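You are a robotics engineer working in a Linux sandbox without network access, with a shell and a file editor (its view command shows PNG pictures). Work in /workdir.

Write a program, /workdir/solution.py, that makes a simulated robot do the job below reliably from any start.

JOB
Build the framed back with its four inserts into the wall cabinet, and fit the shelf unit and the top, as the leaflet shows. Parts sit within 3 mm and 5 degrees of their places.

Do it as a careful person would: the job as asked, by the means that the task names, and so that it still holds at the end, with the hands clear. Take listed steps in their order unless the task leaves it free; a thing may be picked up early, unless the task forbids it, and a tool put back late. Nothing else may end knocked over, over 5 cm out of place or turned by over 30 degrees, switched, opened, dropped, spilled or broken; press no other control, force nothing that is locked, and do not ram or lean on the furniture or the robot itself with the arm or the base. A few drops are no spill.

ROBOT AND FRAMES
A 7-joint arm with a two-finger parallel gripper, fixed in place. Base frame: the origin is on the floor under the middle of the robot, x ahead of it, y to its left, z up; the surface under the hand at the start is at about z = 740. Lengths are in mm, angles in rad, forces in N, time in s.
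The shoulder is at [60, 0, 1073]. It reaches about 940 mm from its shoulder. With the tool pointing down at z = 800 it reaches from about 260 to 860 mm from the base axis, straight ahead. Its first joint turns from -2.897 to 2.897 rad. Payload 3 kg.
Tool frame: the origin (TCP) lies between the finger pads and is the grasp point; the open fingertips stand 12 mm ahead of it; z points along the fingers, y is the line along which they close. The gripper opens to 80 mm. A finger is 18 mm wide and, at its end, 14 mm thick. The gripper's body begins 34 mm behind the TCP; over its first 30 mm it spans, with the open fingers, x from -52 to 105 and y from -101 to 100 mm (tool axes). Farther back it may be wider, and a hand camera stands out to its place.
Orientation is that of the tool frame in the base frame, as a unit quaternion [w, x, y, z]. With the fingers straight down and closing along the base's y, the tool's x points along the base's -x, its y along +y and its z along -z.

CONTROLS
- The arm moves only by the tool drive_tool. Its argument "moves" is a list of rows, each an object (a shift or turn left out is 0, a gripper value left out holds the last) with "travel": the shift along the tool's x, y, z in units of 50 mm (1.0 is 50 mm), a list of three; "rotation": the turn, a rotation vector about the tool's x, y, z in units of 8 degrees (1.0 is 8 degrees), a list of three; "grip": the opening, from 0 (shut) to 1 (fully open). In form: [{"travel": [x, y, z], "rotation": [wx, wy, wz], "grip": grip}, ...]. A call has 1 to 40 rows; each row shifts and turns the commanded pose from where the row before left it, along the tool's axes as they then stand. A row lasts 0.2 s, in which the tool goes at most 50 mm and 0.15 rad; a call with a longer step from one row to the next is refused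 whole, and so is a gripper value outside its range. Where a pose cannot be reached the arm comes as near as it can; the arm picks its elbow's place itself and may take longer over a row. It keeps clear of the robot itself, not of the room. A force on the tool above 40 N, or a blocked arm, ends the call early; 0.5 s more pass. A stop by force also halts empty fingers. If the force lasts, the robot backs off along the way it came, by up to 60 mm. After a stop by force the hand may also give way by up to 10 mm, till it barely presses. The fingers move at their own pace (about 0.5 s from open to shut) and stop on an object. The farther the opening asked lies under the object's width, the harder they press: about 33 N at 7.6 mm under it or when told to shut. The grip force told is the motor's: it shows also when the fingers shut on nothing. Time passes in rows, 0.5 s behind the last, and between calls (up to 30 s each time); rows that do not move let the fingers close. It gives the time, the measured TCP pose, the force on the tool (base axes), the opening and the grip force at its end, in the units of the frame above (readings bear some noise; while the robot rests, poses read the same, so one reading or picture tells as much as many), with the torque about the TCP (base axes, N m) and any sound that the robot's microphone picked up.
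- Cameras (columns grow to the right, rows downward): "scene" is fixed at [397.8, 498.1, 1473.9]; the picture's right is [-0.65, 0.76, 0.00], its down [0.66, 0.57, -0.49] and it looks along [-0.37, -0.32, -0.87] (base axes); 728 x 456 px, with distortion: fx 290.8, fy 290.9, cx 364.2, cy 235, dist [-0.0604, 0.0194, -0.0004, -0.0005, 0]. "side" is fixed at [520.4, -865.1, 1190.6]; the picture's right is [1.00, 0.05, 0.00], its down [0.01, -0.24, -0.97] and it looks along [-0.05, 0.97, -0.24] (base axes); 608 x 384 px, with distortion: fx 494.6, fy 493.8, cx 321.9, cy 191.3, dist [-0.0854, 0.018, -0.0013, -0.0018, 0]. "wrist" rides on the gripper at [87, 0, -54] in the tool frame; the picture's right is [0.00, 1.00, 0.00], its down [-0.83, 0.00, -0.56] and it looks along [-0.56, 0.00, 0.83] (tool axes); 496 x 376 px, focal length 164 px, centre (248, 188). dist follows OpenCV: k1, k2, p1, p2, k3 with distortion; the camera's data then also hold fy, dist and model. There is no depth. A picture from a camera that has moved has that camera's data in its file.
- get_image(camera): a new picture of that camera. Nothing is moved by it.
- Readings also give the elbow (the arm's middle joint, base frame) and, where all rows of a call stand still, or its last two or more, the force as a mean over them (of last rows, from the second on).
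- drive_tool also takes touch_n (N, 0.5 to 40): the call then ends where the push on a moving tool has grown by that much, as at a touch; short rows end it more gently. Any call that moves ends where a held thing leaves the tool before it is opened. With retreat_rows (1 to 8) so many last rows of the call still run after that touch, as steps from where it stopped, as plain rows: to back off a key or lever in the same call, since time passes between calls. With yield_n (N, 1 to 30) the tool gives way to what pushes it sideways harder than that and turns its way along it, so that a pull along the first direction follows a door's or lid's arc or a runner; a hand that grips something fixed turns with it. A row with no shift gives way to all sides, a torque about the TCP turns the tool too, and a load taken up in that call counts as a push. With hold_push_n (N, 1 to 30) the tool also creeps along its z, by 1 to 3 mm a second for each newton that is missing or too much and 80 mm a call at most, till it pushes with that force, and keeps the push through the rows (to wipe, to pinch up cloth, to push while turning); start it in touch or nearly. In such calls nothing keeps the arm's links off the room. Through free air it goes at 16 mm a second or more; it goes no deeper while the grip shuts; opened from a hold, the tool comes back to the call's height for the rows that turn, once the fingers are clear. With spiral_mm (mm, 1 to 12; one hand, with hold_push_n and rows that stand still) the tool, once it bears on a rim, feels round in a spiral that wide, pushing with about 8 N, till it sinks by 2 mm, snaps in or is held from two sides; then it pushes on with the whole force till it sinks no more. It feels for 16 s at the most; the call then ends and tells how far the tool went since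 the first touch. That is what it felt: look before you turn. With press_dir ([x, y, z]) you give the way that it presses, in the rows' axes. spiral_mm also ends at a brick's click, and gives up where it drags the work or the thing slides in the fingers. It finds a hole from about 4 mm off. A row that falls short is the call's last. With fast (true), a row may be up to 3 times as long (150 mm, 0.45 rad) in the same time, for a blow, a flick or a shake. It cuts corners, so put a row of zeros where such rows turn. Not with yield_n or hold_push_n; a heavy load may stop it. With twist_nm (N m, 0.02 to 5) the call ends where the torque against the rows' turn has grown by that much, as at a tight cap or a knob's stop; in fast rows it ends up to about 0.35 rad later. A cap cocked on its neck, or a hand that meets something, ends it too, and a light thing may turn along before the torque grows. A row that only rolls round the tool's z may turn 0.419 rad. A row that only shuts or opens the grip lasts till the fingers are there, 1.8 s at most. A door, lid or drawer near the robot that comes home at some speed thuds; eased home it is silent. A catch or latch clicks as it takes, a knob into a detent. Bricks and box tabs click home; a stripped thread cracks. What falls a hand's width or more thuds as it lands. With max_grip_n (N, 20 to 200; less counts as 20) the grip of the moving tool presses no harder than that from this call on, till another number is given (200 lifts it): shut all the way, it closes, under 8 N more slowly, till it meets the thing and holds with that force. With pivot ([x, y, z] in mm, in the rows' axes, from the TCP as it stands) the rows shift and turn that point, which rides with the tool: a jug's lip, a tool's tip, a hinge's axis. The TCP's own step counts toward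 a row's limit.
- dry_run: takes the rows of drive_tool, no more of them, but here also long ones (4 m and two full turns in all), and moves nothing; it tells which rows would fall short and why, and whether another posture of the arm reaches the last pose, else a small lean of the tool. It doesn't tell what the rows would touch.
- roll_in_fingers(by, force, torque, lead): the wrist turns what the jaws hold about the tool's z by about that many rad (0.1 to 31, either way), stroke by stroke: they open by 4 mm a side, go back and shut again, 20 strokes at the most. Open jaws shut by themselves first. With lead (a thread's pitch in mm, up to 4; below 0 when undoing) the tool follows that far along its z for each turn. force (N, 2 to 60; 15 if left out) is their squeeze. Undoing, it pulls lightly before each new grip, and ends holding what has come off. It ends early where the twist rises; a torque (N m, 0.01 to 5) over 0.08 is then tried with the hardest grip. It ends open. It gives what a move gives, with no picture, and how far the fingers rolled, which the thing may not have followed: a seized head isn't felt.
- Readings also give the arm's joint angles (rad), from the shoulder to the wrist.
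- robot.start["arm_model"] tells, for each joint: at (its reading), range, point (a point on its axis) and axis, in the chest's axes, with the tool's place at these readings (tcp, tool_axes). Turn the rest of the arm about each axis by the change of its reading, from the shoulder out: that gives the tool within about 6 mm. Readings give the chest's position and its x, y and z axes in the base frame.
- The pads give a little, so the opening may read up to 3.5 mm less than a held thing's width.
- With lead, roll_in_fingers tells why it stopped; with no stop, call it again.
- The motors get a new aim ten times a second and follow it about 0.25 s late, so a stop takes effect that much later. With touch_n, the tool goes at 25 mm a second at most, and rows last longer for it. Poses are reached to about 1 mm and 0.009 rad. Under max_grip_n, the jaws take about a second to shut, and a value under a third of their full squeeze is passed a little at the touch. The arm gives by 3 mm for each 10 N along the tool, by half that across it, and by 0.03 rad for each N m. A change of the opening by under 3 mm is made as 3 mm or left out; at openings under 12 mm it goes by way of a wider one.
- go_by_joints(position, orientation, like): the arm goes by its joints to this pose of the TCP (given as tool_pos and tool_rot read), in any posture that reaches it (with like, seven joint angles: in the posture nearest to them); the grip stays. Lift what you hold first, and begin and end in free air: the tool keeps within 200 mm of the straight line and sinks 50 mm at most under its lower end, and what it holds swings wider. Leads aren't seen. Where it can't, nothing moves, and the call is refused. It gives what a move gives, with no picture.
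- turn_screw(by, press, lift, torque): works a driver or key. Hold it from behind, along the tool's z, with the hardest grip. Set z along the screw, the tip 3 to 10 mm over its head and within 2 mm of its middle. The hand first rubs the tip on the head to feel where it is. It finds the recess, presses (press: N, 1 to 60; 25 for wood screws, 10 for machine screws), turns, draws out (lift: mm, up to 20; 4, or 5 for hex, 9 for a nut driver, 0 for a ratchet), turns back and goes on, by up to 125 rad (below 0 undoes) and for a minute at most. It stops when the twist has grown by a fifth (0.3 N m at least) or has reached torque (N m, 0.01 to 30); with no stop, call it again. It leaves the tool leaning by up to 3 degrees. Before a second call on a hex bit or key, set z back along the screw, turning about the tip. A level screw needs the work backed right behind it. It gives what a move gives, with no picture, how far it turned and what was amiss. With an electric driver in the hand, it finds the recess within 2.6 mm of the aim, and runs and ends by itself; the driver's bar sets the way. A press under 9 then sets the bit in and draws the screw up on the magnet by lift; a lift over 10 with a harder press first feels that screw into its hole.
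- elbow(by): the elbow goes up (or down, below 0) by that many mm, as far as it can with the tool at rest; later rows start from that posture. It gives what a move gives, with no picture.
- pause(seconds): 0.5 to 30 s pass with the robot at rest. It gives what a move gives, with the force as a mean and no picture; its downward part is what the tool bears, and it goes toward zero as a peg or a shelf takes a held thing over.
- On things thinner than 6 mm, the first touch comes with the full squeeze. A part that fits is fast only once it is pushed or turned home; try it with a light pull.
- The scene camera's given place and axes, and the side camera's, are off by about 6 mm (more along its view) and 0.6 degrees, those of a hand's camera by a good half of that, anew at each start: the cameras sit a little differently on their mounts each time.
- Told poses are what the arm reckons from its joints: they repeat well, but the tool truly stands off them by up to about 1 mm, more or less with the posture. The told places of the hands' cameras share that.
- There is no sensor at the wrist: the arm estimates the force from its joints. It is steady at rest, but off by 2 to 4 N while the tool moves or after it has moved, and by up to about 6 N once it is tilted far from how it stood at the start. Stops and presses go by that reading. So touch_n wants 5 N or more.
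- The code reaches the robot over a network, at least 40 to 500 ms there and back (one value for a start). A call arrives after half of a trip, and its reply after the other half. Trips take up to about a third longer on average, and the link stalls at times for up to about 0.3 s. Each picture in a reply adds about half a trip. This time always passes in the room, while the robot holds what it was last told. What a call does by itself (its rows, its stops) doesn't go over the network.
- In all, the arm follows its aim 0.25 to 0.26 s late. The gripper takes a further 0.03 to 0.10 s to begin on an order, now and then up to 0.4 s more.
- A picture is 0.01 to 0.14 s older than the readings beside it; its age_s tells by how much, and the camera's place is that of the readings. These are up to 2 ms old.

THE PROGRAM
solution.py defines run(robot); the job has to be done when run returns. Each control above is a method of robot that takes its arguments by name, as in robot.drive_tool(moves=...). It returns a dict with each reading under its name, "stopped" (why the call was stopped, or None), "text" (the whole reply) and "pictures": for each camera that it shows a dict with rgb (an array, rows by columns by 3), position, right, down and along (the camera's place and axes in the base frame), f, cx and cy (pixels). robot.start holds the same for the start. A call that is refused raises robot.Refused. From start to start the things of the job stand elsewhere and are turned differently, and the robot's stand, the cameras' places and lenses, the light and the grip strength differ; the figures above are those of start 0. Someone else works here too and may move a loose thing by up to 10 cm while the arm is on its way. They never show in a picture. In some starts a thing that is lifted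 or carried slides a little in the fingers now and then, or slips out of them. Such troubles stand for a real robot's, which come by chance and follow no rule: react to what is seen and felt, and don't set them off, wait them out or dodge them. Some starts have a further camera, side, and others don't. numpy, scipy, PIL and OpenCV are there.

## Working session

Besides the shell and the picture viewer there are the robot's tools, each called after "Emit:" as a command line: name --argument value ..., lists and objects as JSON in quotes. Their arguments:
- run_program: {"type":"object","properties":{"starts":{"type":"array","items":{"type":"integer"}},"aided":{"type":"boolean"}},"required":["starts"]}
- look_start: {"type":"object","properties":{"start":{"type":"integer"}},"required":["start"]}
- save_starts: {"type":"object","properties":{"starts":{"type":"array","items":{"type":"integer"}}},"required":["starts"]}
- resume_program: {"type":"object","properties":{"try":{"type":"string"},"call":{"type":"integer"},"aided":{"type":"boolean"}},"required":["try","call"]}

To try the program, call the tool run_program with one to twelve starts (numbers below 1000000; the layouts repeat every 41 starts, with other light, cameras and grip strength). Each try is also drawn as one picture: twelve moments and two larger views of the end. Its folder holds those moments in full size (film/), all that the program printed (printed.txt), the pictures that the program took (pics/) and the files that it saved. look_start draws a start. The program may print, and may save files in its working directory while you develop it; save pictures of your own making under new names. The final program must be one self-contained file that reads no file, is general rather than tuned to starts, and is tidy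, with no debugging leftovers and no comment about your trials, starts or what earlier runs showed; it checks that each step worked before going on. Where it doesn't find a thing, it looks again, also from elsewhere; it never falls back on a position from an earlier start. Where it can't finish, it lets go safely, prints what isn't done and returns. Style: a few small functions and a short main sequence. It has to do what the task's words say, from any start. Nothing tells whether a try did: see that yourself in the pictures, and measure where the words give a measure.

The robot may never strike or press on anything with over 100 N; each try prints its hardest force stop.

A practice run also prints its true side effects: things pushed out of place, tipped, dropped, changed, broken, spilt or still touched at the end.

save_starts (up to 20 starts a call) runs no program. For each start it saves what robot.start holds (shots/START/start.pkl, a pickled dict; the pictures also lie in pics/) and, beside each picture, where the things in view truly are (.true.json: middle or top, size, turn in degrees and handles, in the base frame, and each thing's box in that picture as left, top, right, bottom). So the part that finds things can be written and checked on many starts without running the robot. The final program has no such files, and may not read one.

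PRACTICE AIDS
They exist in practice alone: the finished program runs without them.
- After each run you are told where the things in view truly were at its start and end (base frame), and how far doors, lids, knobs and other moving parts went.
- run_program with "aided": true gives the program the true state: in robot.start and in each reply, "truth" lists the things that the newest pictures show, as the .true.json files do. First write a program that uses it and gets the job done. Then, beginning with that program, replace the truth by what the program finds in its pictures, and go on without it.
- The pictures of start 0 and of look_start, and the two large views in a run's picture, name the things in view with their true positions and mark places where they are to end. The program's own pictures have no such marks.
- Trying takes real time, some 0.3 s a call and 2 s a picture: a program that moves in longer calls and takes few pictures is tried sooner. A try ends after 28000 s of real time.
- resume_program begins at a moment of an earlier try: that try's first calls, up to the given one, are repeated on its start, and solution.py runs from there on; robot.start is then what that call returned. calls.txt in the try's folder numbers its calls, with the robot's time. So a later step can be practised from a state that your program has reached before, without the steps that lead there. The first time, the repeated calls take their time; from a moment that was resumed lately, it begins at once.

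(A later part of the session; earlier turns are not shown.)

```bash
cd /workdir && cat src/e_planning.py src/f_handling.py; cat solution.py
```

```text
# ---------------------------------------------------------------- planning

BACK = -46                          # the middle plane of the framed back, in the carcass's frame
# Where the fingers may take a part: the thickness between them, the grip's frame and the shifts along it.
GRIPS = {BOTTOM_RAIL: (12, pose(z=25), (0, 25, -25, 50, -50, 75, -75)),
         MID_RAIL: (12, pose(z=22), (0, 25, -25, 50, -50)),
         TOP_RAIL: (12, pose(z=23), (0, 25, -25, 50, -50, 75, -75)),
         STILE: (12, pose(x=-7, z=146), (0,)),
         MUNTIN: (12, pose(z=60), (0,)),
         INSERT: (4, pose(z=60), (0, 15, -15, 30, -30)),
         SHELF: (10, pose(x=-67, z=88, rz=90), (0, 20, -20)),
         TOP: (12, pose(y=-46, z=28), (0, 30, -30, 60, -60))}
SLACK = 7                           # how much wider than a part the fingers open


def raised(place, height):
    return pose(z=height) @ place


def grasps(shape):
    """Tool poses in a part's frame, each with a cost."""
    thickness, frame, shifts = GRIPS[shape]
    for shift, turn, tilt in itertools.product(shifts, (0, 180), (0, -12, 12, -24, 24, -36)):
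        grasp = frame @ pose(x=shift, rz=turn) @ DOWN @ pose(ry=tilt)
        if gap(Thing("hand", hand(thickness + SLACK), grasp), Thing("part", shape, np.eye(4))) > 3:
            yield abs(shift) / 25 + abs(tilt) / 12, grasp


def reach(tool, heights, opening, scene):
    """The best posture from which the tool can go straight down to a pose by way of these heights, and its cost."""
    best = (np.inf, None)
    for extra, joints in enumerate(postures(tool)):
        way = [joints]
        for height in heights[::-1]:
            way.append(solve(raised(tool, height), way[-1]))
            if way[-1] is None:
                break
        else:
            room = min(clearance(q, opening, scene) for q in way)
            margin = min(np.minimum(q - JOINT_LOW, JOINT_HIGH - q).min() for q in way)
            cost = extra + max(0, 12 - room) / 3 + max(0, 3 - room) * 10 + max(0, 0.2 - margin) * 20
            best = min(best, (cost, way[-1]), key=lambda b: b[0])
        if best[0] <= extra + 1:
            break
    return best


def choose_grasp(part, seat, scene):
    """The grasp that best suits both where the part is and where it goes, the seat for it and the first posture."""
    others, opening = [t for t in scene if t is not part], GRIPS[part.shape][0] + SLACK
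    seats = [seat, seat @ pose(rz=180)] if part.shape in SYMMETRIC else [seat]
    best = (30, None)
    for cost, grasp in sorted(grasps(part.shape), key=lambda g: g[0]):
        if cost >= best[0]:
            break
        taking, joints = reach(part.pose @ grasp, (120, 50), opening, others)
        for seat in seats if cost + taking < best[0] else ():
            if (seat @ grasp)[0, 0] * seat[0, 3] > 1:       # a side wall would stand between camera and part
                continue
            goal = scene[0].pose @ seat @ grasp
            putting, _ = reach(goal, (225 - seat[2, 3], 100 - seat[2, 3] / 2), opening, others)
            best = min(best, (cost + taking + putting, (grasp, seat, joints)), key=lambda b: b[0])
    if best[1] is None:
        raise Trouble(f"the {part.name} cannot be reached")
    print("   grasp", part.name, round(best[0], 1), offset(DOWN, best[1][0]), offset(np.eye(4), best[1][1]), best[1][2])
    return best[1]


def overhead(joints):
    """The posture with the tool turned the same way, but high up and well within reach."""
    tool = link_poses(joints)[-1]
    radius = np.clip(norm((tool[:3, 3] - SHOULDER)[:2]), 380, 540)
    tool[:3, 3] = viewpoint(bearing(tool[:3, 3]), radius, 460)[:3, 3]
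    return solve(tool, joints)


def travel(arm, goal, scene):
    """Go by the joints to a posture, over the top of things where the direct way is not free."""
    def room(route):
        way = [arm.joints, *route]
        steps = [q for a, b in zip(way, way[1:]) for q in np.linspace(a, b, int(abs(b - a).max() / 0.06) + 2)]
        return min(clearance(q, arm.opening, scene, arm.load) for q in steps)

    up, down = overhead(arm.joints), overhead(goal)
    enough, best = room([arm.joints]) - 3, (-np.inf, None)
    enough = min(enough, clearance(goal, arm.opening, scene, arm.load) - 3)
    for route in ([goal], [down, goal], [up, goal], [up, down, goal]):
        if best[0] < enough and all(q is not None for q in route):
            best = max(best, (room(route), route), key=lambda b: b[0])
    print("   travel", round(enough), round(best[0]), len(best[1]))
    for joints in best[1]:
        arm.swing(joints)


# ---------------------------------------------------------------- handling

def steer(arm, target, **options):
    """Bring the load, or else the tool, to a pose, making good what the moves before missed by."""
    held = arm.load.pose if arm.load else np.eye(4)
    stopped = arm.slide(pose(*arm.lag) @ target @ inv(held), step=6, **options)
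    if not stopped:
        arm.lag += 0.6 * (target - arm.tool @ held)[:3, 3] * (1, 1, 0)
    return stopped


def refit(thing, view, scene, tight, loose, frame=None):
    """Fit a thing that has probably stayed put; the loose fit counts only where it is clearly another and better one."""
    moved = Thing(thing.name, thing.shape, thing.pose)
    before, others = thing.pose, [t for t in scene if t is not thing]
    score, moved_score = fit(thing, [view], others, tight, frame), fit(moved, [view], others, loose, frame)
    F = pose(*thing.middle) if frame is None else frame
    print("   fit %s %.2f" % (thing.name, score), offset(F, thing.pose @ inv(before) @ F), "%.2f" % moved_score, offset(F, moved.pose @ inv(before) @ F))
    if moved_score > score + 0.04:
        thing.pose = moved.pose
    return max(score, moved_score)


def observe(arm, scene):
    """Take a picture and bring the load's pose in the hand and the cabinet's parts up to date."""
    view, carcass, screens = arm.look(), scene[0], scene
    if arm.load:
        held = Thing(arm.load.name, arm.load.shape, arm.tool @ arm.load.pose)
        refit(held, view, scene, (0.3, 0.5, 0.3, 0.3, 0.15, 0.3), (2, 0.5, 3, 0.3, 3, 0.3), arm.tool)
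        arm.load.pose, screens = inv(arm.tool) @ held.pose, scene + [held]
    before = carcass.pose
    refit(carcass, view, screens, (0.6, 0.6, 0.4, 0.01, 0.01, 0.15), (3, 3, 0.6, 0.01, 0.01, 1))
    seated = [t for t in scene if t.seat is not None]
    for thing in seated:
        thing.pose = carcass.pose @ inv(before) @ thing.pose
    out = ""
    for thing in seated:
        twin = Thing(thing.name, thing.shape, thing.pose)
        score = fit(twin, [view], [t for t in screens if t is not thing], (0.4, 0.5, 0.3, 0.1, 0.1, 0.1))
        if score > 0.6:
            thing.pose = twin.pose
        out += " %s %.2f %s" % (thing.name[:3], score, misplaced(thing.pose, thing.seat, carcass)[:3].round(1))
    print("     ", out)
    return view


def misplaced(place, seat, carcass):
    """How far a pose is off a seat, in the carcass's axes."""
    origin = carcass.pose @ pose(*seat[:3, 3])
    return offset(origin, place @ inv(carcass.pose @ seat) @ origin)


def pick(arm, part, seat, scene):
    grasp, seat, joints = choose_grasp(part, seat, scene)
    thickness = GRIPS[part.shape][0]
    travel(arm, joints, scene)
    arm.grip(thickness + SLACK)
    before = part.pose
    view = arm.look()
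    print("   far fit %.2f" % fit(part, [view], scene), offset(before, part.pose))
    arm.lag[:] = 0
    arm.slide(raised(part.pose @ grasp, 35))
    before = part.pose
    near = arm.look()
    print("   near fit %.2f" % fit(part, [view, near], scene, (1, 1, 0.7, 0.15, 0.15, 0.5)), offset(before, part.pose))
    if steer(arm, part.pose @ grasp, touch_n=8):
        raise Trouble("the fingers met something")
    arm.grip(0)
    arm.load = Thing(part.name, part.shape, inv(arm.tool) @ part.pose)
    print("   gripped", arm.opening, offset(part.pose @ grasp, arm.tool))
    arm.slide(raised(arm.aim, 25), step=10)
    arm.slide(raised(arm.aim, 95))
    scene.remove(part)
    return seat


def legs(shape, seat):
    """The way into a seat, as legs of (x, y, z, turn) offsets from it; the first leg only leads to the start."""
    def gate(height, to):
        return [(0, 0, height + 6, 0), (0, 0, height + 3, 0), (0, 0, to, 0)]

    out, below_stiles = np.sign(seat[0, 3]), 181 - seat[2, 3]
    if shape in (BOTTOM_RAIL, TOP_RAIL):    # in from behind, one end first
        return [[(-2, -22, 14, 3)], [(-2, -10, 14, 3), (1.5, -10, 14, 3), (1.5, -4, 14, 0), (1, 1, 14, 0)], [(0, 0.2, 13, 0), (0, 0.2, -3, 0)]]
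    if shape is STILE:                      # into the groove, then along it to the mortise
        return [[(-3 * out, -1.5, 22, 0)], [(-3 * out, 0, z, 0) for z in (17, 14, 7)] + [(out, 0, 7, 0), (out / 2, 0, -3, 0)]]
    if shape is SHELF:
        return [[(-3, 0, 16, 0)], gate(4, -3)]
    if shape in (MUNTIN, TOP):
        return [[(0, 0, 22, 0)], gate(11 if shape is MUNTIN else 8, -3)]
    if below_stiles < 70:
        return [[(0, 0, below_stiles + 11, 0)], gate(below_stiles, 16), gate(6, -3)]
    second = 11 if shape is MID_RAIL else 64
    return [[(0, 0, below_stiles + 11, 0)], gate(below_stiles, below_stiles - 14), [(0, 0, second + 11, 0)], gate(second, -3)]


def waypoint(carcass, seat, x, y, z, turn=0):
    """A part's pose at an offset from its seat. The back can tip backward, so its parts keep a little to the front."""
    origin = pose(*seat[:3, 3])
    return carcass.pose @ origin @ pose(x, y + 0.25 * (seat[1, 3] == BACK), z, rz=turn) @ inv(origin) @ seat


def jiggle(arm, carcass):
    """Work the load to and fro under a light push."""
    shifts = [(0, 0), (0, -1.4), (1.8, -0.5), (0, 1), (-1.8, -0.5), (0, -1.4), (0, 0.8), (0, 0)]
    arm.slide(*[pose(*carcass.pose[:3, :3] @ (x, y, -2.5)) @ arm.aim for x, y in shifts], step=1.5)


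def follow(arm, leg, nudge, seat, scene):
    """Take the load along a leg of its way in; returns whether it has arrived."""
    carcass = scene[0]
    for point in leg:
        for attempt in range(3):
            stopped = steer(arm, waypoint(carcass, seat, *np.add(point, nudge)), touch_n=8)
            off = misplaced(arm.tool @ arm.load.pose, seat, carcass)
            print("   at", np.add(point, nudge), off, "STOP" if stopped else "")
            if not stopped or off[2] < 1.3 or attempt == 2:
                break
            jiggle(arm, carcass)
        if stopped:
            break
    observe(arm, scene)
    off = misplaced(arm.tool @ arm.load.pose, seat, carcass)
    print("   end", off)
    return off[2] + np.radians(abs(off[4])) * arm.load.shape.high[0] < max(0, leg[-1][2]) + 2.8


def place(arm, part, seat, scene):
    way, carcass = legs(part.shape, seat), scene[0]
    start = waypoint(carcass, seat, *way[0][0]) @ inv(arm.load.pose)
    travel(arm, reach(start, (max(30, 225 - seat[2, 3] - way[0][0][2]),), arm.opening, scene)[1], scene)
    observe(arm, scene)
    arm.lag[:] = 0
    arm.slide(waypoint(carcass, seat, *way[0][0]) @ inv(arm.load.pose), step=25)
    observe(arm, scene)
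    for before, leg in zip(way, way[1:]):
        for x, y in ((0, 0), (0, -0.7), (1, 0), (-1, 0), (0, 0.7)):
            if follow(arm, leg, (x, y, 0, 0), seat, scene):
                break
            print("   RETRY")
            steer(arm, waypoint(carcass, seat, *before[-1]))
            observe(arm, scene)
        else:
            raise Trouble("not seated")
    arm.grip(GRIPS[part.shape][0] + SLACK)
    part.pose, part.seat, arm.load = arm.tool @ arm.load.pose, seat, None
    scene.append(part)
    arm.slide(raised(arm.tool, 25), step=10)
    arm.slide(raised(arm.aim, 60))
    observe(arm, scene)


STEPS = [(BOTTOM_RAIL, pose(0, BACK, 7)), (STILE, pose(-132, BACK, 26, rz=180)), (STILE, pose(132, BACK, 26)),
         (MUNTIN, pose(0, BACK, 26)), (INSERT, pose(-65.5, BACK, 31)), (INSERT, pose(65.5, BACK, 31)),
         (MID_RAIL, pose(0, BACK, 95)), (SHELF, pose(67, 6.2, 10)),
         (MUNTIN, pose(0, BACK, 112)), (INSERT, pose(-65.5, BACK, 117)), (INSERT, pose(65.5, BACK, 117)),
         (TOP_RAIL, pose(0, BACK, 181)), (TOP, pose(0, 0, 205))]
import sys; sys.path.insert(0,'/workdir/dev')
from ex import *
RESUME=None
def main(robot):
    arm=Arm(robot)
    scene=rec.restore(arm,RESUME)[0] if RESUME else survey(arm)
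    for k,(shape,seat) in enumerate(STEPS):
        if k<sum(t.seat is not None for t in scene): continue
        rec.save(robot,arm,scene)
        part=fresh(scene,shape); print('STEP',k,part.name)
        try: place(arm,part,pick(arm,part,seat,scene),scene)
        except Trouble as e: print('! step',k,part.name,e); rec.save(robot,arm,scene); return
    print('! done')
def run(robot): rec.wrap(main,robot)
```

```bash
cd /workdir && ls dev runs shots tmp | head -200; cat dev/rec.py dev/ex.py dev/dv.py dev/t14.py dev/t13.py dev/show.sh dev/build.sh
```

```text
dev:
__pycache__
build.sh
dims.py
dv.py
e1.py
ex.py
fit.py
geo.py
hand.py
kin.py
leaf.py
m1.pkl
m1.py
m2.py
mlib.py
plan2.py
rec.py
sheet.py
show.sh
show_sph.py
sol.py
t1.py
t10.py
t11.py
t12.py
t13.py
t14.py
t2.py
t3.py
t4.py
t5.py
t6.py
t7.py
t8.py
t9.py
views.pkl

runs:
001_start0
003_start1
005_start1
006_start1
007_start1
008_start1
009_start0
009_start22
009_start35
010_start1
010_start2
010_start3
010_start5
011_start0
011_start10
011_start11
011_start12
011_start13
011_start14
011_start15
011_start4
011_start6
011_start7
011_start8
011_start9
012_start16
012_start17
012_start18
012_start19
012_start20
012_start21
012_start22
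012_start23
012_start24
012_start25
012_start26
012_start27
013_start28
013_start29
013_start30
013_start31
013_start32
013_start33
013_start34
013_start35
013_start36
013_start37
013_start38
013_start39
014_start1
015_start1
016_start1
017_start2
017_start3
018_start1
019_start1
020_start1
020_start3
020_start4
021_start2
021_start3
021_start5

shots:
0
1
10
11
12
13
14
15
16
17
18
19
2
20
21
22
23
24
25
26
27
28
29
3
30
31
32
33
34
35
36
37
38
39
4
5
6
7
8
9

tmp:
a.png
b.png
leaf.png
o1.txt
o2.txt
sc0.pkl
sc1.pkl
sc10.pkl
sc11.pkl
sc12.pkl
sc13.pkl
sc14.pkl
sc15.pkl
sc16.pkl
sc17.pkl
sc18.pkl
sc2.pkl
sc20.pkl
sc21.pkl
sc22.pkl
sc23.pkl
sc24.pkl
sc25.pkl
sc26.pkl
sc29.pkl
sc3.pkl
sc30.pkl
sc31.pkl
sc32.pkl
sc34.pkl
sc35.pkl
sc36.pkl
sc37.pkl
sc38.pkl
sc39.pkl
sc4.pkl
sc5.pkl
sc6.pkl
sc7.pkl
sc8.pkl
sc9.pkl
scene0.pkl
scene1.pkl
scene10.pkl
scene11.pkl
scene12.pkl
scene13.pkl
scene14.pkl
scene15.pkl
scene16.pkl
scene17.pkl
scene18.pkl
scene2.pkl
scene20.pkl
scene21.pkl
"""Dev wrapper: records every call and reply."""
import os; os.environ['OMP_NUM_THREADS']='1'
import sys,pickle,time,traceback,numpy as np
np.set_printoptions(suppress=True,precision=2,linewidth=170)
class Rec:
    def __init__(s,robot):
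        s.robot=robot; s.start=robot.start; s.Refused=robot.Refused; s.f=open('calls.pkl','wb'); s.n=0; s.t0=time.time(); s.wait=0
        pickle.dump(('start',{},dict(robot.start)),s.f)
    def __getattr__(s,name):
        def call(**kw):
            t=time.time(); s.n+=1
            try: r=getattr(s.robot,name)(**kw)
            except s.Refused as e:
                pickle.dump((name,kw,str(e)),s.f); print(f'  #{s.n} {name} REFUSED',e); raise
            s.wait+=time.time()-t
            pickle.dump((name,kw,dict(r)),s.f); s.f.flush()
            if name not in('get_image','pause'):
                print(f"""  #{s.n} {name[:5]} t={r.get('clock')} p={r.get('tool_pos')} F={r.get("wrist_force")} T={r.get("torque")} w={r.get('gripper_width')} {(r.get('stopped') or '')[:60]}""")
            elif name=='get_image': print(f'  #{s.n} picture')
            return r
        return call
def wrap(fn,robot):
    out=sys.stdout; sys.stdout=open('log.txt','w',buffering=1); r=Rec(robot)
    try: fn(r)
    except Exception: traceback.print_exc(file=sys.stdout); print(traceback.format_exc()[-300:],file=out)
    print('real %.0f s, waiting %.0f s, %d calls'%(time.time()-r.t0,r.wait,r.n))
    sys.stdout=out
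    print(''.join(l for l in open('log.txt') if l.startswith(('!','real','Not done')))[-600:])
def load(d):
    L=[]
    with open(d+'/calls.pkl','rb') as f:
        while True:
            try: L.append(pickle.load(f))
            except EOFError: return L
def save(robot,arm,scene,**extra):
    """state for resume_program, by call number"""
    pickle.dump(dict(mount=arm.mount,aim=arm.aim,load=arm.load and (arm.load.name,arm.load.pose),scene=[(t.name,t.pose,dict((k,v) for k,v in vars(t).items() if k not in('name','shape','pose'))) for t in scene],extra=extra),open(f'state{robot.n}.pkl','wb'))
    print('== state',robot.n)
def restore(arm,path):
    import sol
    SH={v:k for k,v in sol.NAMES.items()}; SH['carcass']=sol.CARCASS
    S=pickle.load(open(path,'rb')); arm.mount[:]=S['mount']; arm.aim=S['aim']
    arm.load=S['load'] and sol.Thing(S['load'][0],SH[S['load'][0]],S['load'][1])
    scene=[]
    for n,T,d in S['scene']:
        scene.append(sol.Thing(n,SH[n],T)); vars(scene[-1]).update(d)
    return scene,S['extra']
import rec
from sol import *
class Ex:
    """experiment helper: positions of the held part relative to its seat, in carcass axes"""
    def __init__(s,arm,scene,seat):
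        s.arm,s.scene,s.seat,s.carcass=arm,scene,seat,scene[0]; s.o=pose(*seat[:3,3])
    def tool(s,*p): return s.carcass.pose@s.o@pose(*p)@inv(s.o)@s.seat@inv(s.arm.load.pose)
    def at(s): return offset(s.carcass.pose@s.o,s.arm.tool@s.arm.load.pose@inv(s.seat)@s.o)
    def go(s,*ps,**kw):
        r=s.arm.slide(*[s.tool(*p) for p in ps],**kw)
        R=s.carcass.pose[:3,:3].T
        print('  want',ps[-1],'is',s.at(),'F',R@s.arm.force); return r
    def check(s,update=False):
        arm=s.arm; v=arm.look(); t=Thing('r',arm.load.shape,arm.tool@arm.load.pose); c=Thing('c',CARCASS,s.carcass.pose)
        print('hand %.2f'%fit(t,[v],s.scene,(1,1,2,.3,3,.3),arm.tool),offset(arm.load.pose,inv(arm.tool)@t.pose),'carc %.2f'%fit(c,[v],[t]+s.scene[1:],(2,2,.3,.1,.1,1)),offset(s.carcass.pose,c.pose))
        if update: arm.load.pose=inv(arm.tool)@t.pose
    def hover(s,*p):
        T=s.tool(*p); _,q=reach(T,(max(40,225-s.seat[2,3]-p[2]),20),s.arm.opening,s.scene)
        travel(s.arm,q,s.scene); observe(s.arm,s.scene); s.arm.lag[:]=0
        s.arm.slide(s.tool(*p),step=25); observe(s.arm,s.scene)
    def down(s,heights,*p,**kw): return approach(s.arm,s.carcass.pose@s.o@pose(*p)@inv(s.o)@s.seat,heights,**kw)
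def fresh(scene,shape): return [t for t in scene if t.shape is shape and t.seat is None][-1]
import os; os.environ['OMP_NUM_THREADS']='1'; os.environ['OPENBLAS_NUM_THREADS']='1'
import sys; sys.path.insert(0,'/workdir/dev')
from sol import *
import sol, time, pickle, glob
from sheet import sheet, V
np.set_printoptions(suppress=True,precision=2,linewidth=170)
def pp(T): return np.r_[T[:3,3],Rotation.from_matrix(T[:3,:3]).as_euler('xyz',degrees=True)]
def draw(v,things,scene=None,z=2,box=None,col=(0,255,0)):
    im=cv2.resize(v.image.clip(0,255).astype('u1'),None,fx=z,fy=z,interpolation=cv2.INTER_CUBIC)
    for t in things:
        if t.pose is None: continue
        u=Edges(v,t,things if scene is None else scene,np.eye(4)).pixels
        for p in u: cv2.circle(im,(int((p[0]+.5)*z*16-8),int((p[1]+.5)*z*16-8)),8,col,-1,cv2.LINE_AA,4)
    return im[:310*z] if box is None else im[box[1]*z:box[3]*z,box[0]*z:box[2]*z]

import rec
def views_of(d,mount=None,idx=False):
    L=rec.load(glob.glob('/workdir/runs/'+d)[0]); out={}; mount=MOUNT.copy() if mount is None else mount
    for n,(name,kw,r) in enumerate(L):
        if isinstance(r,str): continue
        if name=='get_image' and kw['camera']=='wrist': out[n]=View(r['pictures']['wrist'],last['tool_pos'],last['gripper_width'],mount)
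        elif 'tool_pos' in r: last=r
    return out if idx else list(out.values())
def step_pics(run,step):
    """call numbers of the pictures in a step"""
    out=[];on=False
    for l in open(f'/workdir/runs/{run}/log.txt'):
        if l.startswith('STEP'): on=int(l.split()[1])==step
        if on and l.strip().endswith('picture'): out.append(int(l.split()[0][1:]))
    return out
class A_: 
    def __init__(s): s.mount=MOUNT.copy()
def state(run,n=None):
    fs=sorted(glob.glob(f'/workdir/runs/{run}/state*.pkl'),key=lambda f:int(f.split('state')[-1][:-4]))
    if n is not None: fs=[f for f in fs if int(f.split('state')[-1][:-4])<=n]
    a=A_(); sc,ex=rec.restore(a,fs[-1]); return a,sc
def pics(run,step,which=None):
    a,sc=state(run); vs=views_of(run,a.mount,True); ids=step_pics(run,step)
    return [vs[i] for i in (ids if which is None else [ids[k] for k in which])]
from dv import *
import io,contextlib
SH={v:k for k,v in NAMES.items()}; SH['carcass']=CARCASS
def scene_of(st): return [Thing(n,SH[n],T) for n,T in pickle.load(open(f'/workdir/tmp/scene{st}.pkl','rb'))]
if __name__=='__main__':
  for st in map(int,sys.argv[1:]):
    if not os.path.exists(f'/workdir/tmp/scene{st}.pkl'): continue
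    scene=scene_of(st); out=f'{st:2d}:'; t0=time.time()
    for sh,seat in STEPS:
        part=[t for t in scene if t.shape is sh and t.seat is None][-1]
        b=io.StringIO()
        try:
            with contextlib.redirect_stdout(b): g,seat,q=choose_grasp(part,seat,scene)
            out+=' %5s'%b.getvalue().split('[')[0].split()[-1]
        except Trouble as e: out+='   ---'
        part.pose=scene[0].pose@seat; part.seat=seat
    print(out,'%.0fs'%(time.time()-t0),flush=True)
from dv import *
from t7 import load
import io,contextlib
for st in map(int,sys.argv[1:]):
    L=load(st)
    if L is None: continue
    views,T=L; scene=[Thing('carcass',CARCASS,T)]; t0=time.time()
    b=io.StringIO()
    with contextlib.redirect_stdout(b): m=find_things(views,scene)
    R={}
    for l in b.getvalue().splitlines():
        w=l.split(); R.setdefault(' '.join(w[:-3]),[]).append((float(w[-1]),w[-3]))
    print(st,m,' '.join(k[:5]+':'+','.join('%.2f%s'%(x[0],'f' if x[1]!='0' else '') for x in sorted(v)[::-1][:2]) for k,v in R.items()),'%.0fs'%(time.time()-t0),flush=True)
    pickle.dump([(t.name,t.pose) for t in scene],open(f'/workdir/tmp/scene{st}.pkl','wb'))
#!/bin/sh
cat /workdir/runs/$1/log.txt | grep -v '#.*w=[0-9.]* $' | grep -v '#.*picture' | sed 's/p=\[[^]]*\]//; s/ T=\[[^]]*\]//; s/  */ /g; s/the force on the tool changed.*/touch/'
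#!/bin/sh
cat /workdir/src/[a-z]_*.py > /workdir/dev/sol.py
```

View /workdir/start0/pics/000_scene.png

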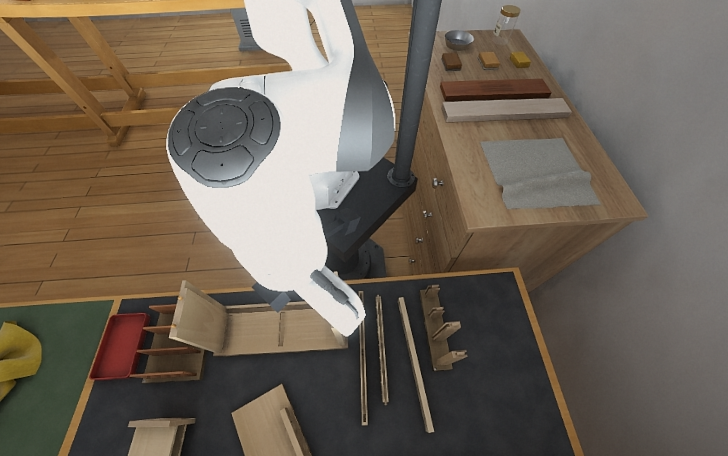

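View /workdir/tmp/leaf.png

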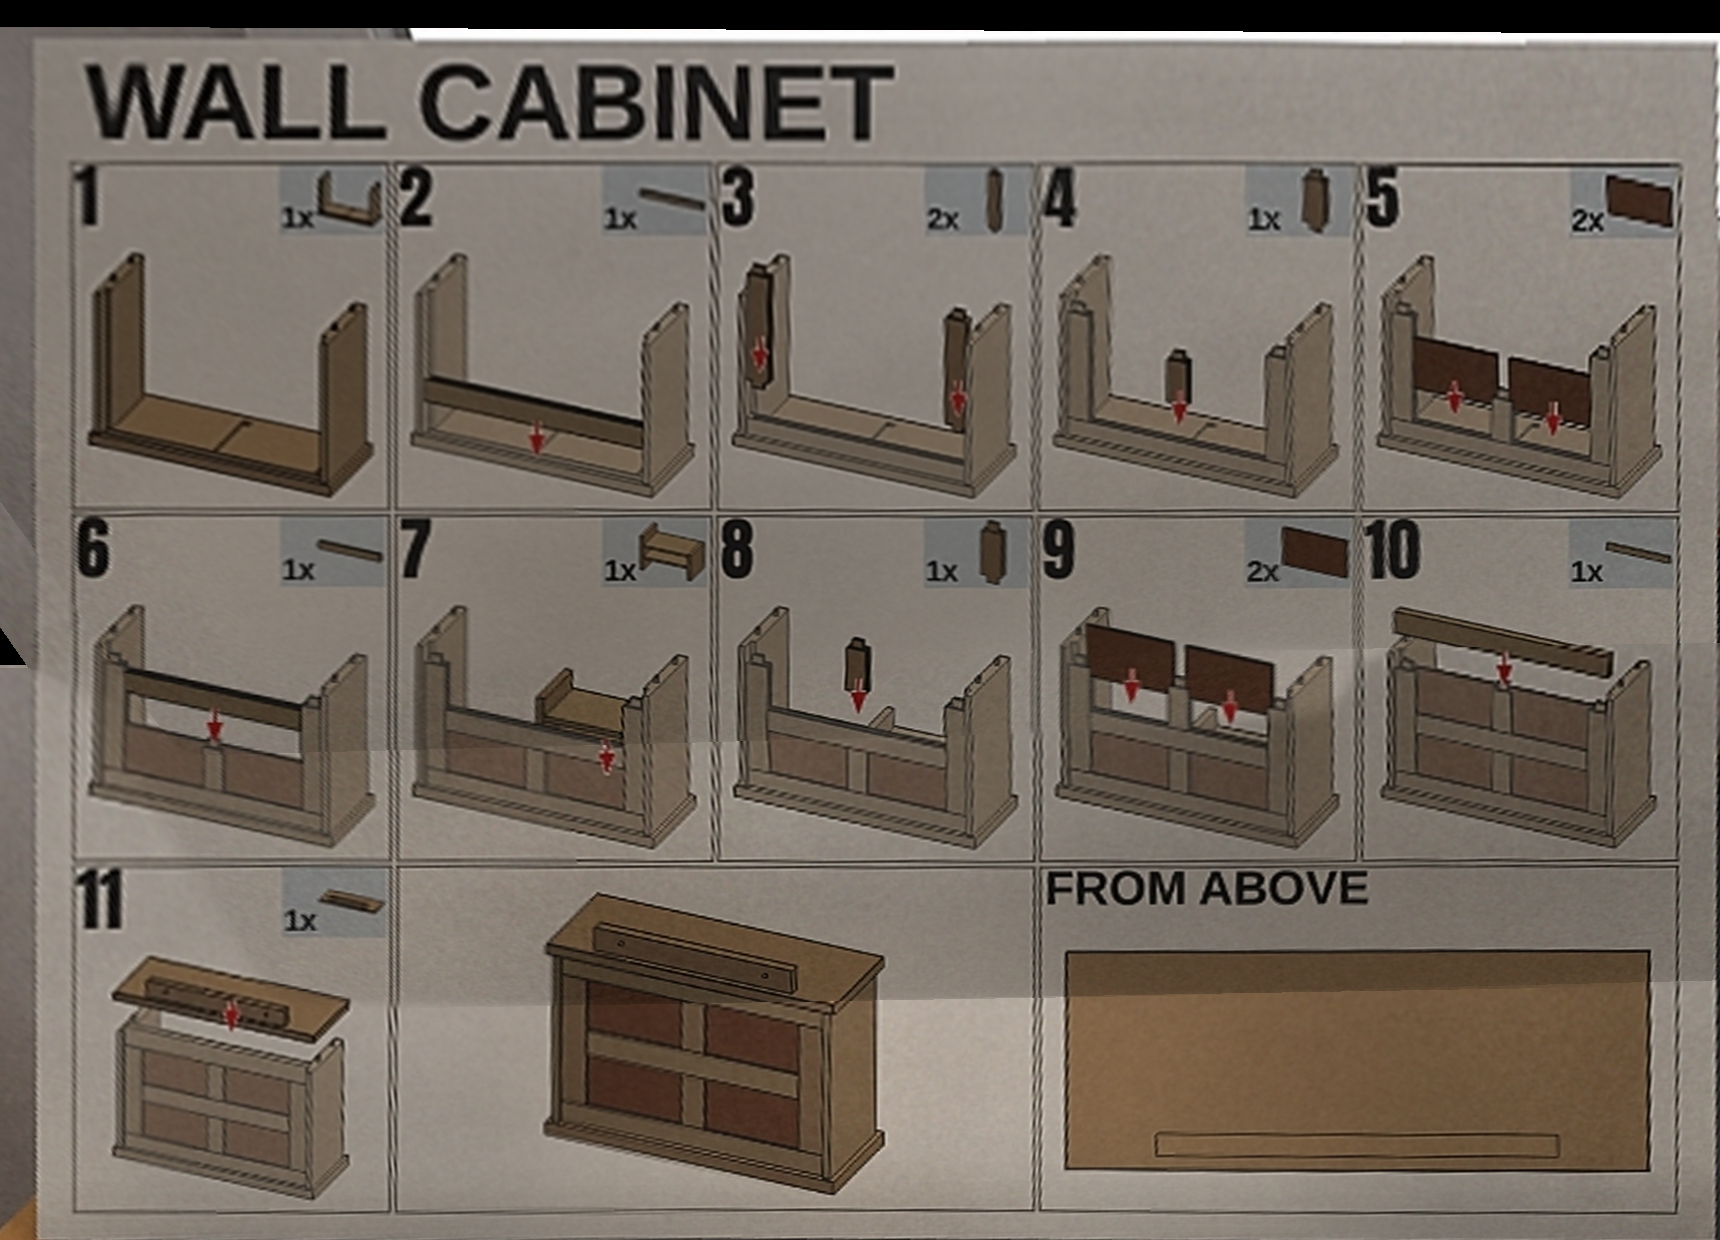

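```bash
cd /workdir && dev/show.sh 020_start3 | cut -c1-200 | sed -n 30,200p
```

```text
 at (1.5, -10, 14, 3) [ 1.24 -9.87 14.78 0.14 -0.07 3.03] 
 at (1.5, -4, 14, 0) [ 1.41 -3.58 14.28 0.06 -0.21 0. ] 
 at (1, 1, 14, 0) [ 1.55 0.93 13.78 -0.07 -0.14 0.14] 
 fit bottom rail 0.93 [-0.04 0.03 0.08 0.02 -0.03 -0.01] 0.93 [-0.14 0.03 0.72 0.01 0.04 -0.01]
 fit carcass 0.96 [ 0.59 -0.28 0.12 -0. -0. 0.13] 0.96 [ 0.61 -0.25 0.13 0. 0. 0.17]
 
 at (0, 0.2, 13, 0) [ 0.74 0.88 13.78 0.07 -0.22 -0.01] 
 #54 drive t=80.3 F=[-0.2, -1.2, 0.3] w=12.1 stopped in row 3: touch
 at (0, 0.2, -3, 0) [-0. 0.46 -0.12 0.05 -0.23 -0.11] STOP
 fit bottom rail 0.94 [ 0. -0.02 -0.01 0.01 0. -0. ] 0.94 [ 0. -0.02 -0.02 0.01 0.05 0. ]
 fit carcass 0.97 [-0.15 0.21 -0.02 0. 0. 0.02] 0.97 [-0.16 0.21 -0.02 -0. 0. 0.02]
 
 end [ 0.12 0.46 -0.08 -0.01 -0.14 -0. ]
 fit carcass 0.90 [-0.22 0.14 0.03 -0. -0. -0.02] 0.90 [-0.24 0.15 0.05 -0. -0. -0.02]
 bot 0.96 [-0.1 0.4 0.1]
== state 61
STEP 1 stile
 grasp stile 5.2 [ 7. 0. -146. 0. -12. 0.] [-132. -46. 26. 0. 0. 180.] [ 2.23 0.43 -1.06 1.91 0.2 1.11 1.88]
 travel 37 40 2
 far fit 0.82 [ 0.25 0.2 0.06 0.03 -0.01 0.2 ]
 near fit 0.87 [ 0.02 0.02 -0.03 0.06 -0.02 -0.09]
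 gripped 12.1 [ 0.32 0.27 -0.18 0.15 -0.1 0.13]
 travel 18 9 2
 fit stile 0.88 [ 0.02 0.37 0.04 0.21 -0.02 -0.04] 0.88 [ 0.89 0.37 -0.46 0.21 -0.57 -0.05]
 fit carcass 0.90 [-0.07 0.1 0.02 0. -0. 0.03] 0.91 [-0.02 0.11 0.04 0. -0. 0.06]
 bot 0.76 [0.1 0.1 0.1]
 fit stile 0.86 [-0.03 0.03 0.01 0.04 -0.03 0.01] 0.86 [ 0.3 0.02 -0.2 0.03 -0.77 0.01]
 fit carcass 0.92 [-0.11 -0.05 0.16 0. 0. -0. ] 0.92 [-0.09 -0.09 0.18 0. 0. 0.01]
 bot 0.96 [0. 0.3 0.1]
 at (np.float64(3.0), 0, 17, 0) [ 2.44 0.9 16.78 0.19 0.13 -0.06] 
 at (np.float64(3.0), 0, 14, 0) [ 2.53 0.82 14.37 0.18 0.13 -0.16] 
 at (np.float64(3.0), 0, 7, 0) [ 3.36 0.26 7.07 0.18 0.13 -0.16] 
 at (np.float64(-1.0), 0, 7, 0) [-0.67 0.79 7.08 0.19 0.13 -0.06] 
 #85 drive t=118.9 F=[0.4, -1.3, 2.7] w=12.1 stopped in row 2: touch
 at (np.float64(-0.5), 0, -3, 0) [-0.4 0.96 0.18 0.19 0.13 -0.06] STOP
 fit stile 0.90 [ 0.03 0.02 -0.03 -0.15 0.01 -0.01] 0.90 [ 1.17 -0.01 -0.67 -0.15 -0.14 0. ]
 fit carcass 0.93 [ 0.1 -0.16 0.04 0. -0. -0.01] 0.93 [ 0.14 -0.14 -0.01 0. -0. 0. ]
 bot 0.95 [0. 0.5 0.1]
 end [-0.45 0.5 0.16 -0.01 0.12 -0.04]
 fit carcass 0.91 [ 0.2 0.53 -0.05 0. 0. 0.02] 0.91 [ 0.21 0.59 -0.08 -0. 0. 0.04]
 bot 0.90 [0.1 0.2 0. ] sti 0.83 [-0.5 0.3 -0. ]
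== state 92
STEP 2 stile
 grasp stile 3.8 [ 7. 0. -146. 0. -12. 0.] [132. -46. 26. 0. 0. 0.] [ 1.15 -0. 0.05 2.27 0.27 0.81 -1.33]
 travel 36 39 1
 far fit 0.89 [ 0.47 0.33 0.28 -0.04 0. -0.21]
 near fit 0.93 [-0.17 -0.22 -0.1 -0.07 0.01 -0.02]
 gripped 12.1 [-0.48 0.31 -0.12 0.04 -0.06 0.07]
 travel 18 21 2
 fit stile 0.92 [ 0.25 0.55 0.48 -0.06 -0.03 -0.04] 0.92 [ 0.56 0.55 0.47 -0.06 0.08 -0.04]
 fit carcass 0.85 [ 0.4 -0.46 0.05 0. -0. -0.13] 0.84 [ 0.56 -0.3 0.04 0. 0. -0.25]
 bot 0.83 [-0.1 0.4 0. ] sti 0.00 [-0.5 0.3 -0. ]
 fit stile 0.91 [ 0.05 -0. 0.12 -0. -0.01 -0.03] 0.90 [-0.44 -0.01 0.43 -0.01 1.6 -0.01]
 fit carcass 0.90 [ 0.17 -0.44 0.21 0. -0. -0.07] 0.91 [ 0.22 -0.42 0.21 0. -0. -0.1 ]
 bot 0.94 [-0.1 0.4 0. ] sti 0.00 [-0.5 0.3 -0. ]
 at (np.float64(-3.0), 0, 17, 0) [-2.53 0.89 16.7 0.03 -0.06 0.14] 
 at (np.float64(-3.0), 0, 14, 0) [-2.79 0.58 13.6 0.03 -0.06 0.14] 
 at (np.float64(-3.0), 0, 7, 0) [-2.73 0.67 6.8 0.03 -0.06 0.14] 
 at (np.float64(1.0), 0, 7, 0) [ 0.71 0.26 7. 0.03 -0.06 0.14] 
 #115 drive t=152.0 F=[1.2, -1.1, 2.0] w=12.1 stopped in row 2: touch
 at (np.float64(0.5), 0, -3, 0) [ 0.6 0.75 -0. 0.03 -0.06 0.14] STOP
 fit stile 0.95 [ 0.07 -0.04 0.02 0.07 0. -0.02] 0.95 [ 1.04 -0.03 -0.55 0.07 -0.19 -0.04]
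 fit carcass 0.96 [ 0.07 0.03 0.07 0. -0. 0.01] 0.96 [ 0.04 0.09 0.08 0. -0. -0.01]
 bot 0.95 [-0.1 0.2 -0. ] sti 0.00 [-0.5 0.3 -0. ]
 end [ 0.68 0.52 -0.09 -0.01 -0.12 0.16]
 fit carcass 0.90 [-0.06 -0.05 -0.53 0. 0. 0.05] 0.91 [-0.05 -0.15 -0.61 0. 0. 0.09]
 bot 0.89 [ 0. -0. -0.] sti 0.00 [-0.5 0.3 -0. ] sti 0.83 [ 0.5 0.2 -0.1]
== state 122
STEP 3 muntin
 grasp muntin 1.0 [ -0. 0. -60. 0. 12. 0.] [ 0. -46. 26. 0. 0. 0.] [1.21 0.03 0.07 2.48 0.35 0.55 1.77]
 travel 37 40 2
 far fit 0.72 [-0.36 -0.11 0.09 -0.04 -0. 0.93]
 near fit 0.82 [ 0.1 -0.08 -0.38 -0.01 -0.01 -0.07]
 gripped 12.1 [ 0.89 0.23 0.07 0.18 -0.02 -0.12]
 travel 37 40 2
 fit muntin 0.84 [0.15 0.44 0.01 0.09 0.03 0.01] 0.82 [ 0.69 0.43 -1.17 0.09 0.86 0. ]
 fit carcass 0.90 [-0.68 0.6 0.11 -0. -0. 0.07] 0.90 [-0.69 0.61 0.1 -0. 0. 0.07]
 bot 0.86 [-0. 0.1 -0. ] sti 0.74 [-0.3 0.2 -0.1] sti 0.00 [ 0.5 0.2 -0.1]
 fit muntin 0.77 [-0.15 -0.04 -0.08 0.26 -0. -0.01] 0.77 [-1.42 -0.06 0.55 0.23 0.65 0.02]
 fit carcass 0.97 [ 0. -0.34 0.01 -0. 0. 0. ] 0.97 [-0.01 -0.34 0.02 0. 0. 0.01]
 bot 0.96 [-0.1 0.5 -0. ] sti 0.86 [-0.3 0.5 -0.1] sti 0.50 [ 0.5 0.2 -0.1]
 at (0, 0, 17, 0) [-0.66 0.79 16.86 0.1 0.06 0.03] 
 at (0, 0, 14, 0) [-0.59 1.18 13.36 -0. 0.01 0.04] 
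 #144 drive t=185.9 F=[2.0, -1.0, 1.4] w=12.1 stopped in row 3: touch
 at (0, 0, -3, 0) [ 0.27 0.34 -0.44 -0. 0.01 0.04] STOP
 fit muntin 0.82 [-0.11 -0.02 -0.08 0.09 -0.02 0.04] 0.84 [-0.54 -0.02 -0.14 0.07 -1.1 0.06]
 fit carcass 0.96 [ 0.04 0.22 -0.15 0. 0. 0.03] 0.96 [ 0.06 0.23 -0.18 0. 0. 0.05]
 bot 0.97 [-0.1 0.3 -0. ] sti 0.84 [-0.3 0.3 -0.1] sti 0.00 [ 0.5 0.2 -0.1]
 end [ 0.44 0.09 -0.24 -0.12 0.01 0.07]
 fit carcass 0.96 [ 0.05 -0.28 0.03 0. -0. -0.02] 0.96 [ 0.05 -0.3 0.05 0. -0. -0.02]
 bot 0.89 [-0.1 0.4 -0. ] sti 0.83 [-0.4 0.5 -0.1] sti 0.84 [ 0.6 -0.1 -0.1] mun 0.62 [ 0.3 0.3 -0.3]
== state 151
STEP 4 insert
 grasp insert 0.6 [ 15. 0. -60. 0. 0. 0.] [-66. -46. 30. 0. 0. 180.] [-0.04 0.19 0. 2.25 -0. 0.7 -2.39]
 travel 37 40 2
 far fit 0.92 [ 0.02 0.17 0.01 -0.01 0. 0.01]
 near fit 0.94 [-0.35 -0.28 0.2 -0.07 0.01 0.01]
 gripped 4.4 [ 0.25 -0.3 -0.18 -0.12 0.03 0.01]
 travel 23 26 2
 fit insert 0.82 [ 0.16 -0.32 0.14 -0.21 -0.03 -0.09] 0.84 [ 0.4 -0.33 0.97 -0.22 1.15 -0.08]
 fit carcass 0.96 [-0.05 -0.18 0.02 -0. 0. -0.03] 0.95 [-0.04 -0.19 0.03 0. 0. -0.04]
 bot 0.84 [-0. 0.2 -0. ] sti 0.00 [-0.4 0.5 -0.1] sti 0.00 [ 0.6 -0.1 -0.1] mun 0.48 [ 0.3 0.3 -0.3]
 fit insert 0.75 [-0.04 0.02 -0.02 -0.04 -0. -0.03] 0.75 [ 0.01 0.02 -0.22 -0.04 -0.16 -0.03]
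 fit carcass 0.95 [-0.18 0.08 0.06 0. 0. -0.01] 0.94 [-0.17 0.11 0.06 0. 0. -0.01]
 bot 0.89 [-0.1 0.2 -0. ] sti 0.00 [-0.4 0.5 -0.1] sti 0.00 [ 0.6 -0.1 -0.1] mun 0.58 [ 0.3 0.3 -0.3]
 at (0, 0, np.float64(157.0), 0) [ 0.15 0.64 157.64 -0.05 -0.04 -0.05] 
 at (0, 0, np.float64(154.0), 0) [ 0.43 0.66 154.34 -0.05 -0.04 -0.05] 
 at (0, 0, np.float64(137.0), 0) [ -0.21 0.69 137.04 -0.05 -0.04 -0.05] 
 fit insert 0.72 [-0.04 -0.02 0.01 -0.11 -0.01 0.02] 0.71 [-0.3 -0.01 0.05 -0.13 -0.28 0.02]
 fit carcass 0.89 [ 0.24 0.12 0.58 0. -0. -0. ] 0.90 [ 0.26 0.1 0.62 0. -0. -0. ]
 bot 0.91 [-0.1 0.5 -0.1] sti 0.34 [-0.4 0.5 -0.1] sti 0.00 [ 0.6 -0.1 -0.1] mun 0.63 [-0.2 0.5 -0.2]
 at (0, 0, 76, 0) [-0.51 0.79 75.56 -0.15 -0.03 -0.07] 
 fit insert 0.82 [-0.14 0.04 -0.04 -0.21 0.02 0.01] 0.82 [-1.31 0.05 0.47 -0.24 -0.85 0.01]
 fit carcass 0.93 [-0.25 -0.05 -0.21 -0. 0. -0. ] 0.93 [-0.26 -0.03 -0.26 -0. 0. -0. ]
 bot 0.90 [-0.1 0.4 -0.1] sti 0.21 [-0.4 0.5 -0.1] sti 0.00 [ 0.6 -0.1 -0.1] mun 0.72 [-0.4 0.5 -0.2]
 at (0, 0, 71, 0) [-0.18 1.03 70.99 0.15 -0.06 -0.07] 
 at (0, 0, 68, 0) [-0.01 1.14 68.2 -0.11 -0.05 -0.07] 
 #181 drive t=231.7 F=[1.5, -1.6, 0.4] w=4.4 stopped in row 12: touch
 at (0, 0, -3, 0) [ 0.16 0.13 0.9 -0.11 -0.05 -0.07] STOP
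 fit insert 0.57 [ 0.02 0.32 0.01 -0.01 -0. 0.1 ] 0.59 [ 1.15 0.43 1.64 0.01 -1.41 0.11]
 fit carcass 0.90 [-0.1 -0.13 -0.16 0. 0. 0.02] 0.89 [-0.1 -0.13 -0.18 0. 0. 0.02]
 bot 0.94 [-0.1 0.4 -0.1] sti 0.00 [-0.4 0.5 -0.1] sti 0.00 [ 0.6 -0.1 -0.1] mun 0.79 [-0.6 0.4 0. ]
 end [-0. -0.03 1.06 -0.08 0.01 -0.16]
 fit carcass 0.93 [ 0.26 0.15 -0.09 0. 0. -0.07] 0.93 [ 0.26 0.16 -0.12 -0. -0. -0.08]
 bot 0.89 [-0.1 0.5 -0.2] sti 0.86 [-0.4 0.6 -0.1] sti 0.00 [ 0.6 -0.1 -0.1] mun 0.73 [-0.4 0.5 -0. ] ins 0.74 [-0. 0.7 1.1]
== state 188
STEP 5 insert
 grasp insert 1.2 [ 30. 0. -60. 0. 0. 0.] [ 66. -46. 30. 0. 0. 0.] [ 0.01 0.3 0. 2.08 -0. 0.76 -2.34]
 travel 34 37 2
 far fit 0.91 [ 0.03 -0.09 0.06 -0.02 0. -0.12]
 near fit 0.95 [-0.23 0.07 0.08 0.02 0. 0.02]
 gripped 4.4 [ 0.1 -0.07 -0.22 -0.03 0.04 -0.1 ]
 travel 23 24 2
 fit insert 0.83 [ 0.03 0.32 0. -0.04 0.01 0.06] 0.85 [ 0.15 0.32 -0.63 -0.04 0.38 0.06]
 fit carcass 0.85 [ 0.35 0. -0.1 -0. -0. 0.08] 0.84 [ 0.39 -0.02 -0.16 -0. 0. 0.1 ]
 bot 0.58 [-0.1 0.5 -0.2] sti 0.44 [-0.4 0.6 -0.1] sti 0.72 [ 0.6 -0.2 -0.1] mun 0.46 [-0.4 0.5 -0. ] ins 0.71 [-0.1 0.6 1.1]
 fit insert 0.91 [ 0. 0.01 -0.01 0.05 -0. 0. ] 0.91 [ 0.12 0.01 -0.99 0.03 0.38 0. ]
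 fit carcass 0.93 [ 0.15 -0.01 0.05 0. -0. -0. ] 0.93 [ 0.16 -0.01 0.04 0. 0. -0. ]
 bot 0.86 [-0.1 0.5 -0.2] sti 0.00 [-0.4 0.6 -0.1] sti 0.59 [ 0.6 -0.2 -0.1] mun 0.43 [-0.4 0.5 -0. ] ins 0.74 [-0.1 0.8 1.1]
 at (0, 0, np.float64(157.0), 0) [ -0.23 0.79 157.37 0.1 0.01 0. ] 
 at (0, 0, np.float64(154.0), 0) [ -0.08 0.66 154.47 0.1 0.01 0. ] 
 at (0, 0, np.float64(137.0), 0) [ -0.24 0.94 136.77 0.1 0.01 0. ] 
 fit insert 0.85 [-0.02 0.02 -0.01 0.14 -0. 0. ] 0.87 [ 0.13 0.03 -0.76 0.27 0.08 0.01]
 fit carcass 0.88 [ 0.03 -0.01 -0.2 0. 0. 0.01] 0.88 [ 0.04 -0.02 -0.22 0. 0. 0.01]
 bot 0.77 [-0.1 0.4 -0.2] sti 0.00 [-0.4 0.6 -0.1] sti 0.55 [ 0.6 -0.2 -0.1] mun 0.57 [-0.4 0.5 -0. ] ins 0.69 [-0.1 0.6 1.1]
 at (0, 0, 76, 0) [-0.05 0.13 75.69 -0.04 0. -0.01] 
 fit insert 0.84 [-0.06 -0.05 -0.03 0.21 -0.01 -0.01] 0.86 [-0.15 -0.05 0.35 0.21 -0.35 -0.01]
 fit carcass 0.90 [-0.06 -0.18 0.13 0. 0. -0. ] 0.91 [-0.07 -0.18 0.17 0. 0. 0.01]
 bot 0.73 [-0.1 0.4 -0.2] sti 0.00 [-0.4 0.6 -0.1] sti 0.50 [ 0.6 -0.2 -0.1] mun 0.59 [-0.4 0.5 -0. ] ins 0.76 [-0.2 0.7 1.1]
 at (0, 0, 71, 0) [-0.14 -0.05 70.59 -0.25 -0.01 -0. ] 
 at (0, 0, 68, 0) [ 0.35 0.84 67.59 -0.25 -0.01 -0. ] 
 #218 drive t=277.3 F=[1.2, -1.4, 1.7] w=4.4 stopped in row 12: touch
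 at (0, 0, -3, 0) [-0.18 0.36 1.39 -0.25 -0.01 -0.1 ] STOP
 fit insert 0.00 [ 0. 0. 0. -0. -0. -0.] 0.00 [ 0. 0. 0. -0. -0. -0.]
 fit carcass 0.88 [-0.17 0.05 0.23 -0. -0. -0.02] 0.89 [-0.2 0.05 0.27 -0. -0. -0.02]
 bot 0.71 [-0.1 0.4 -0.2] sti 0.00 [-0.4 0.6 -0.1] sti 0.00 [ 0.6 -0.2 -0.1] mun 0.68 [ 0.1 0.6 -0. ] ins 0.69 [-0.2 1. 1. ]
 end [-0.04 0.48 1.15 -0.3 0.01 -0. ]
 fit carcass 0.90 [-0.04 0.06 -0.09 0. 0. 0. ] 0.90 [-0.02 0.07 -0.13 0. 0. -0. ]
 bot 0.70 [-0.1 0.3 -0.1] sti 0.00 [-0.4 0.6 -0.1] sti 0.76 [ 0.4 0.8 -0.1] mun 0.55 [ 0.1 0.6 -0. ] ins 0.86 [-0.2 1. 1. ] ins 0.74 [-0.1 0.5 1.2]
== state 225
STEP 6 middle rail
 grasp middle rail 4.3 [ 50. 0. -22. -0. -0. -180.] [ 0. -46. 95. 0. 0. 0.] [ 0.99 0.4 -0. 2.05 -0. 0.69 0.22]
 travel 26 29 2
 far fit 0.96 [ 0.18 -0.33 0.11 0. -0. 0.08]
 near fit 0.96 [ 0.22 0.08 -0.46 0. -0.03 -0.04]
 gripped 12.1 [-0.13 0.27 -0.05 0.1 0.01 0.04]
 travel 26 29 2
 fit middle rail 0.79 [-0. 0.41 0.07 0.02 -0.01 0.09] 0.81 [-0. 0.38 0.91 0.02 0.59 0.11]
 fit carcass 0.95 [-0.11 -0.1 0.16 0. -0. 0.01] 0.95 [-0.11 -0.12 0.18 0. -0. 0.02]
 bot 0.00 [-0.1 0.3 -0.1] sti 0.00 [-0.4 0.6 -0.1] sti 0.00 [ 0.4 0.8 -0.1] mun 0.00 [ 0.1 0.6 -0. ] ins 0.00 [-0.2 1. 1. ] ins 0.00 [-0.1 0.5 1.2]
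 fit middle rail 0.77 [-0. -0. 0.02 0.01 0. 0. ] 0.78 [ 0. -0.02 0.68 0.01 0.51 0.01]
```

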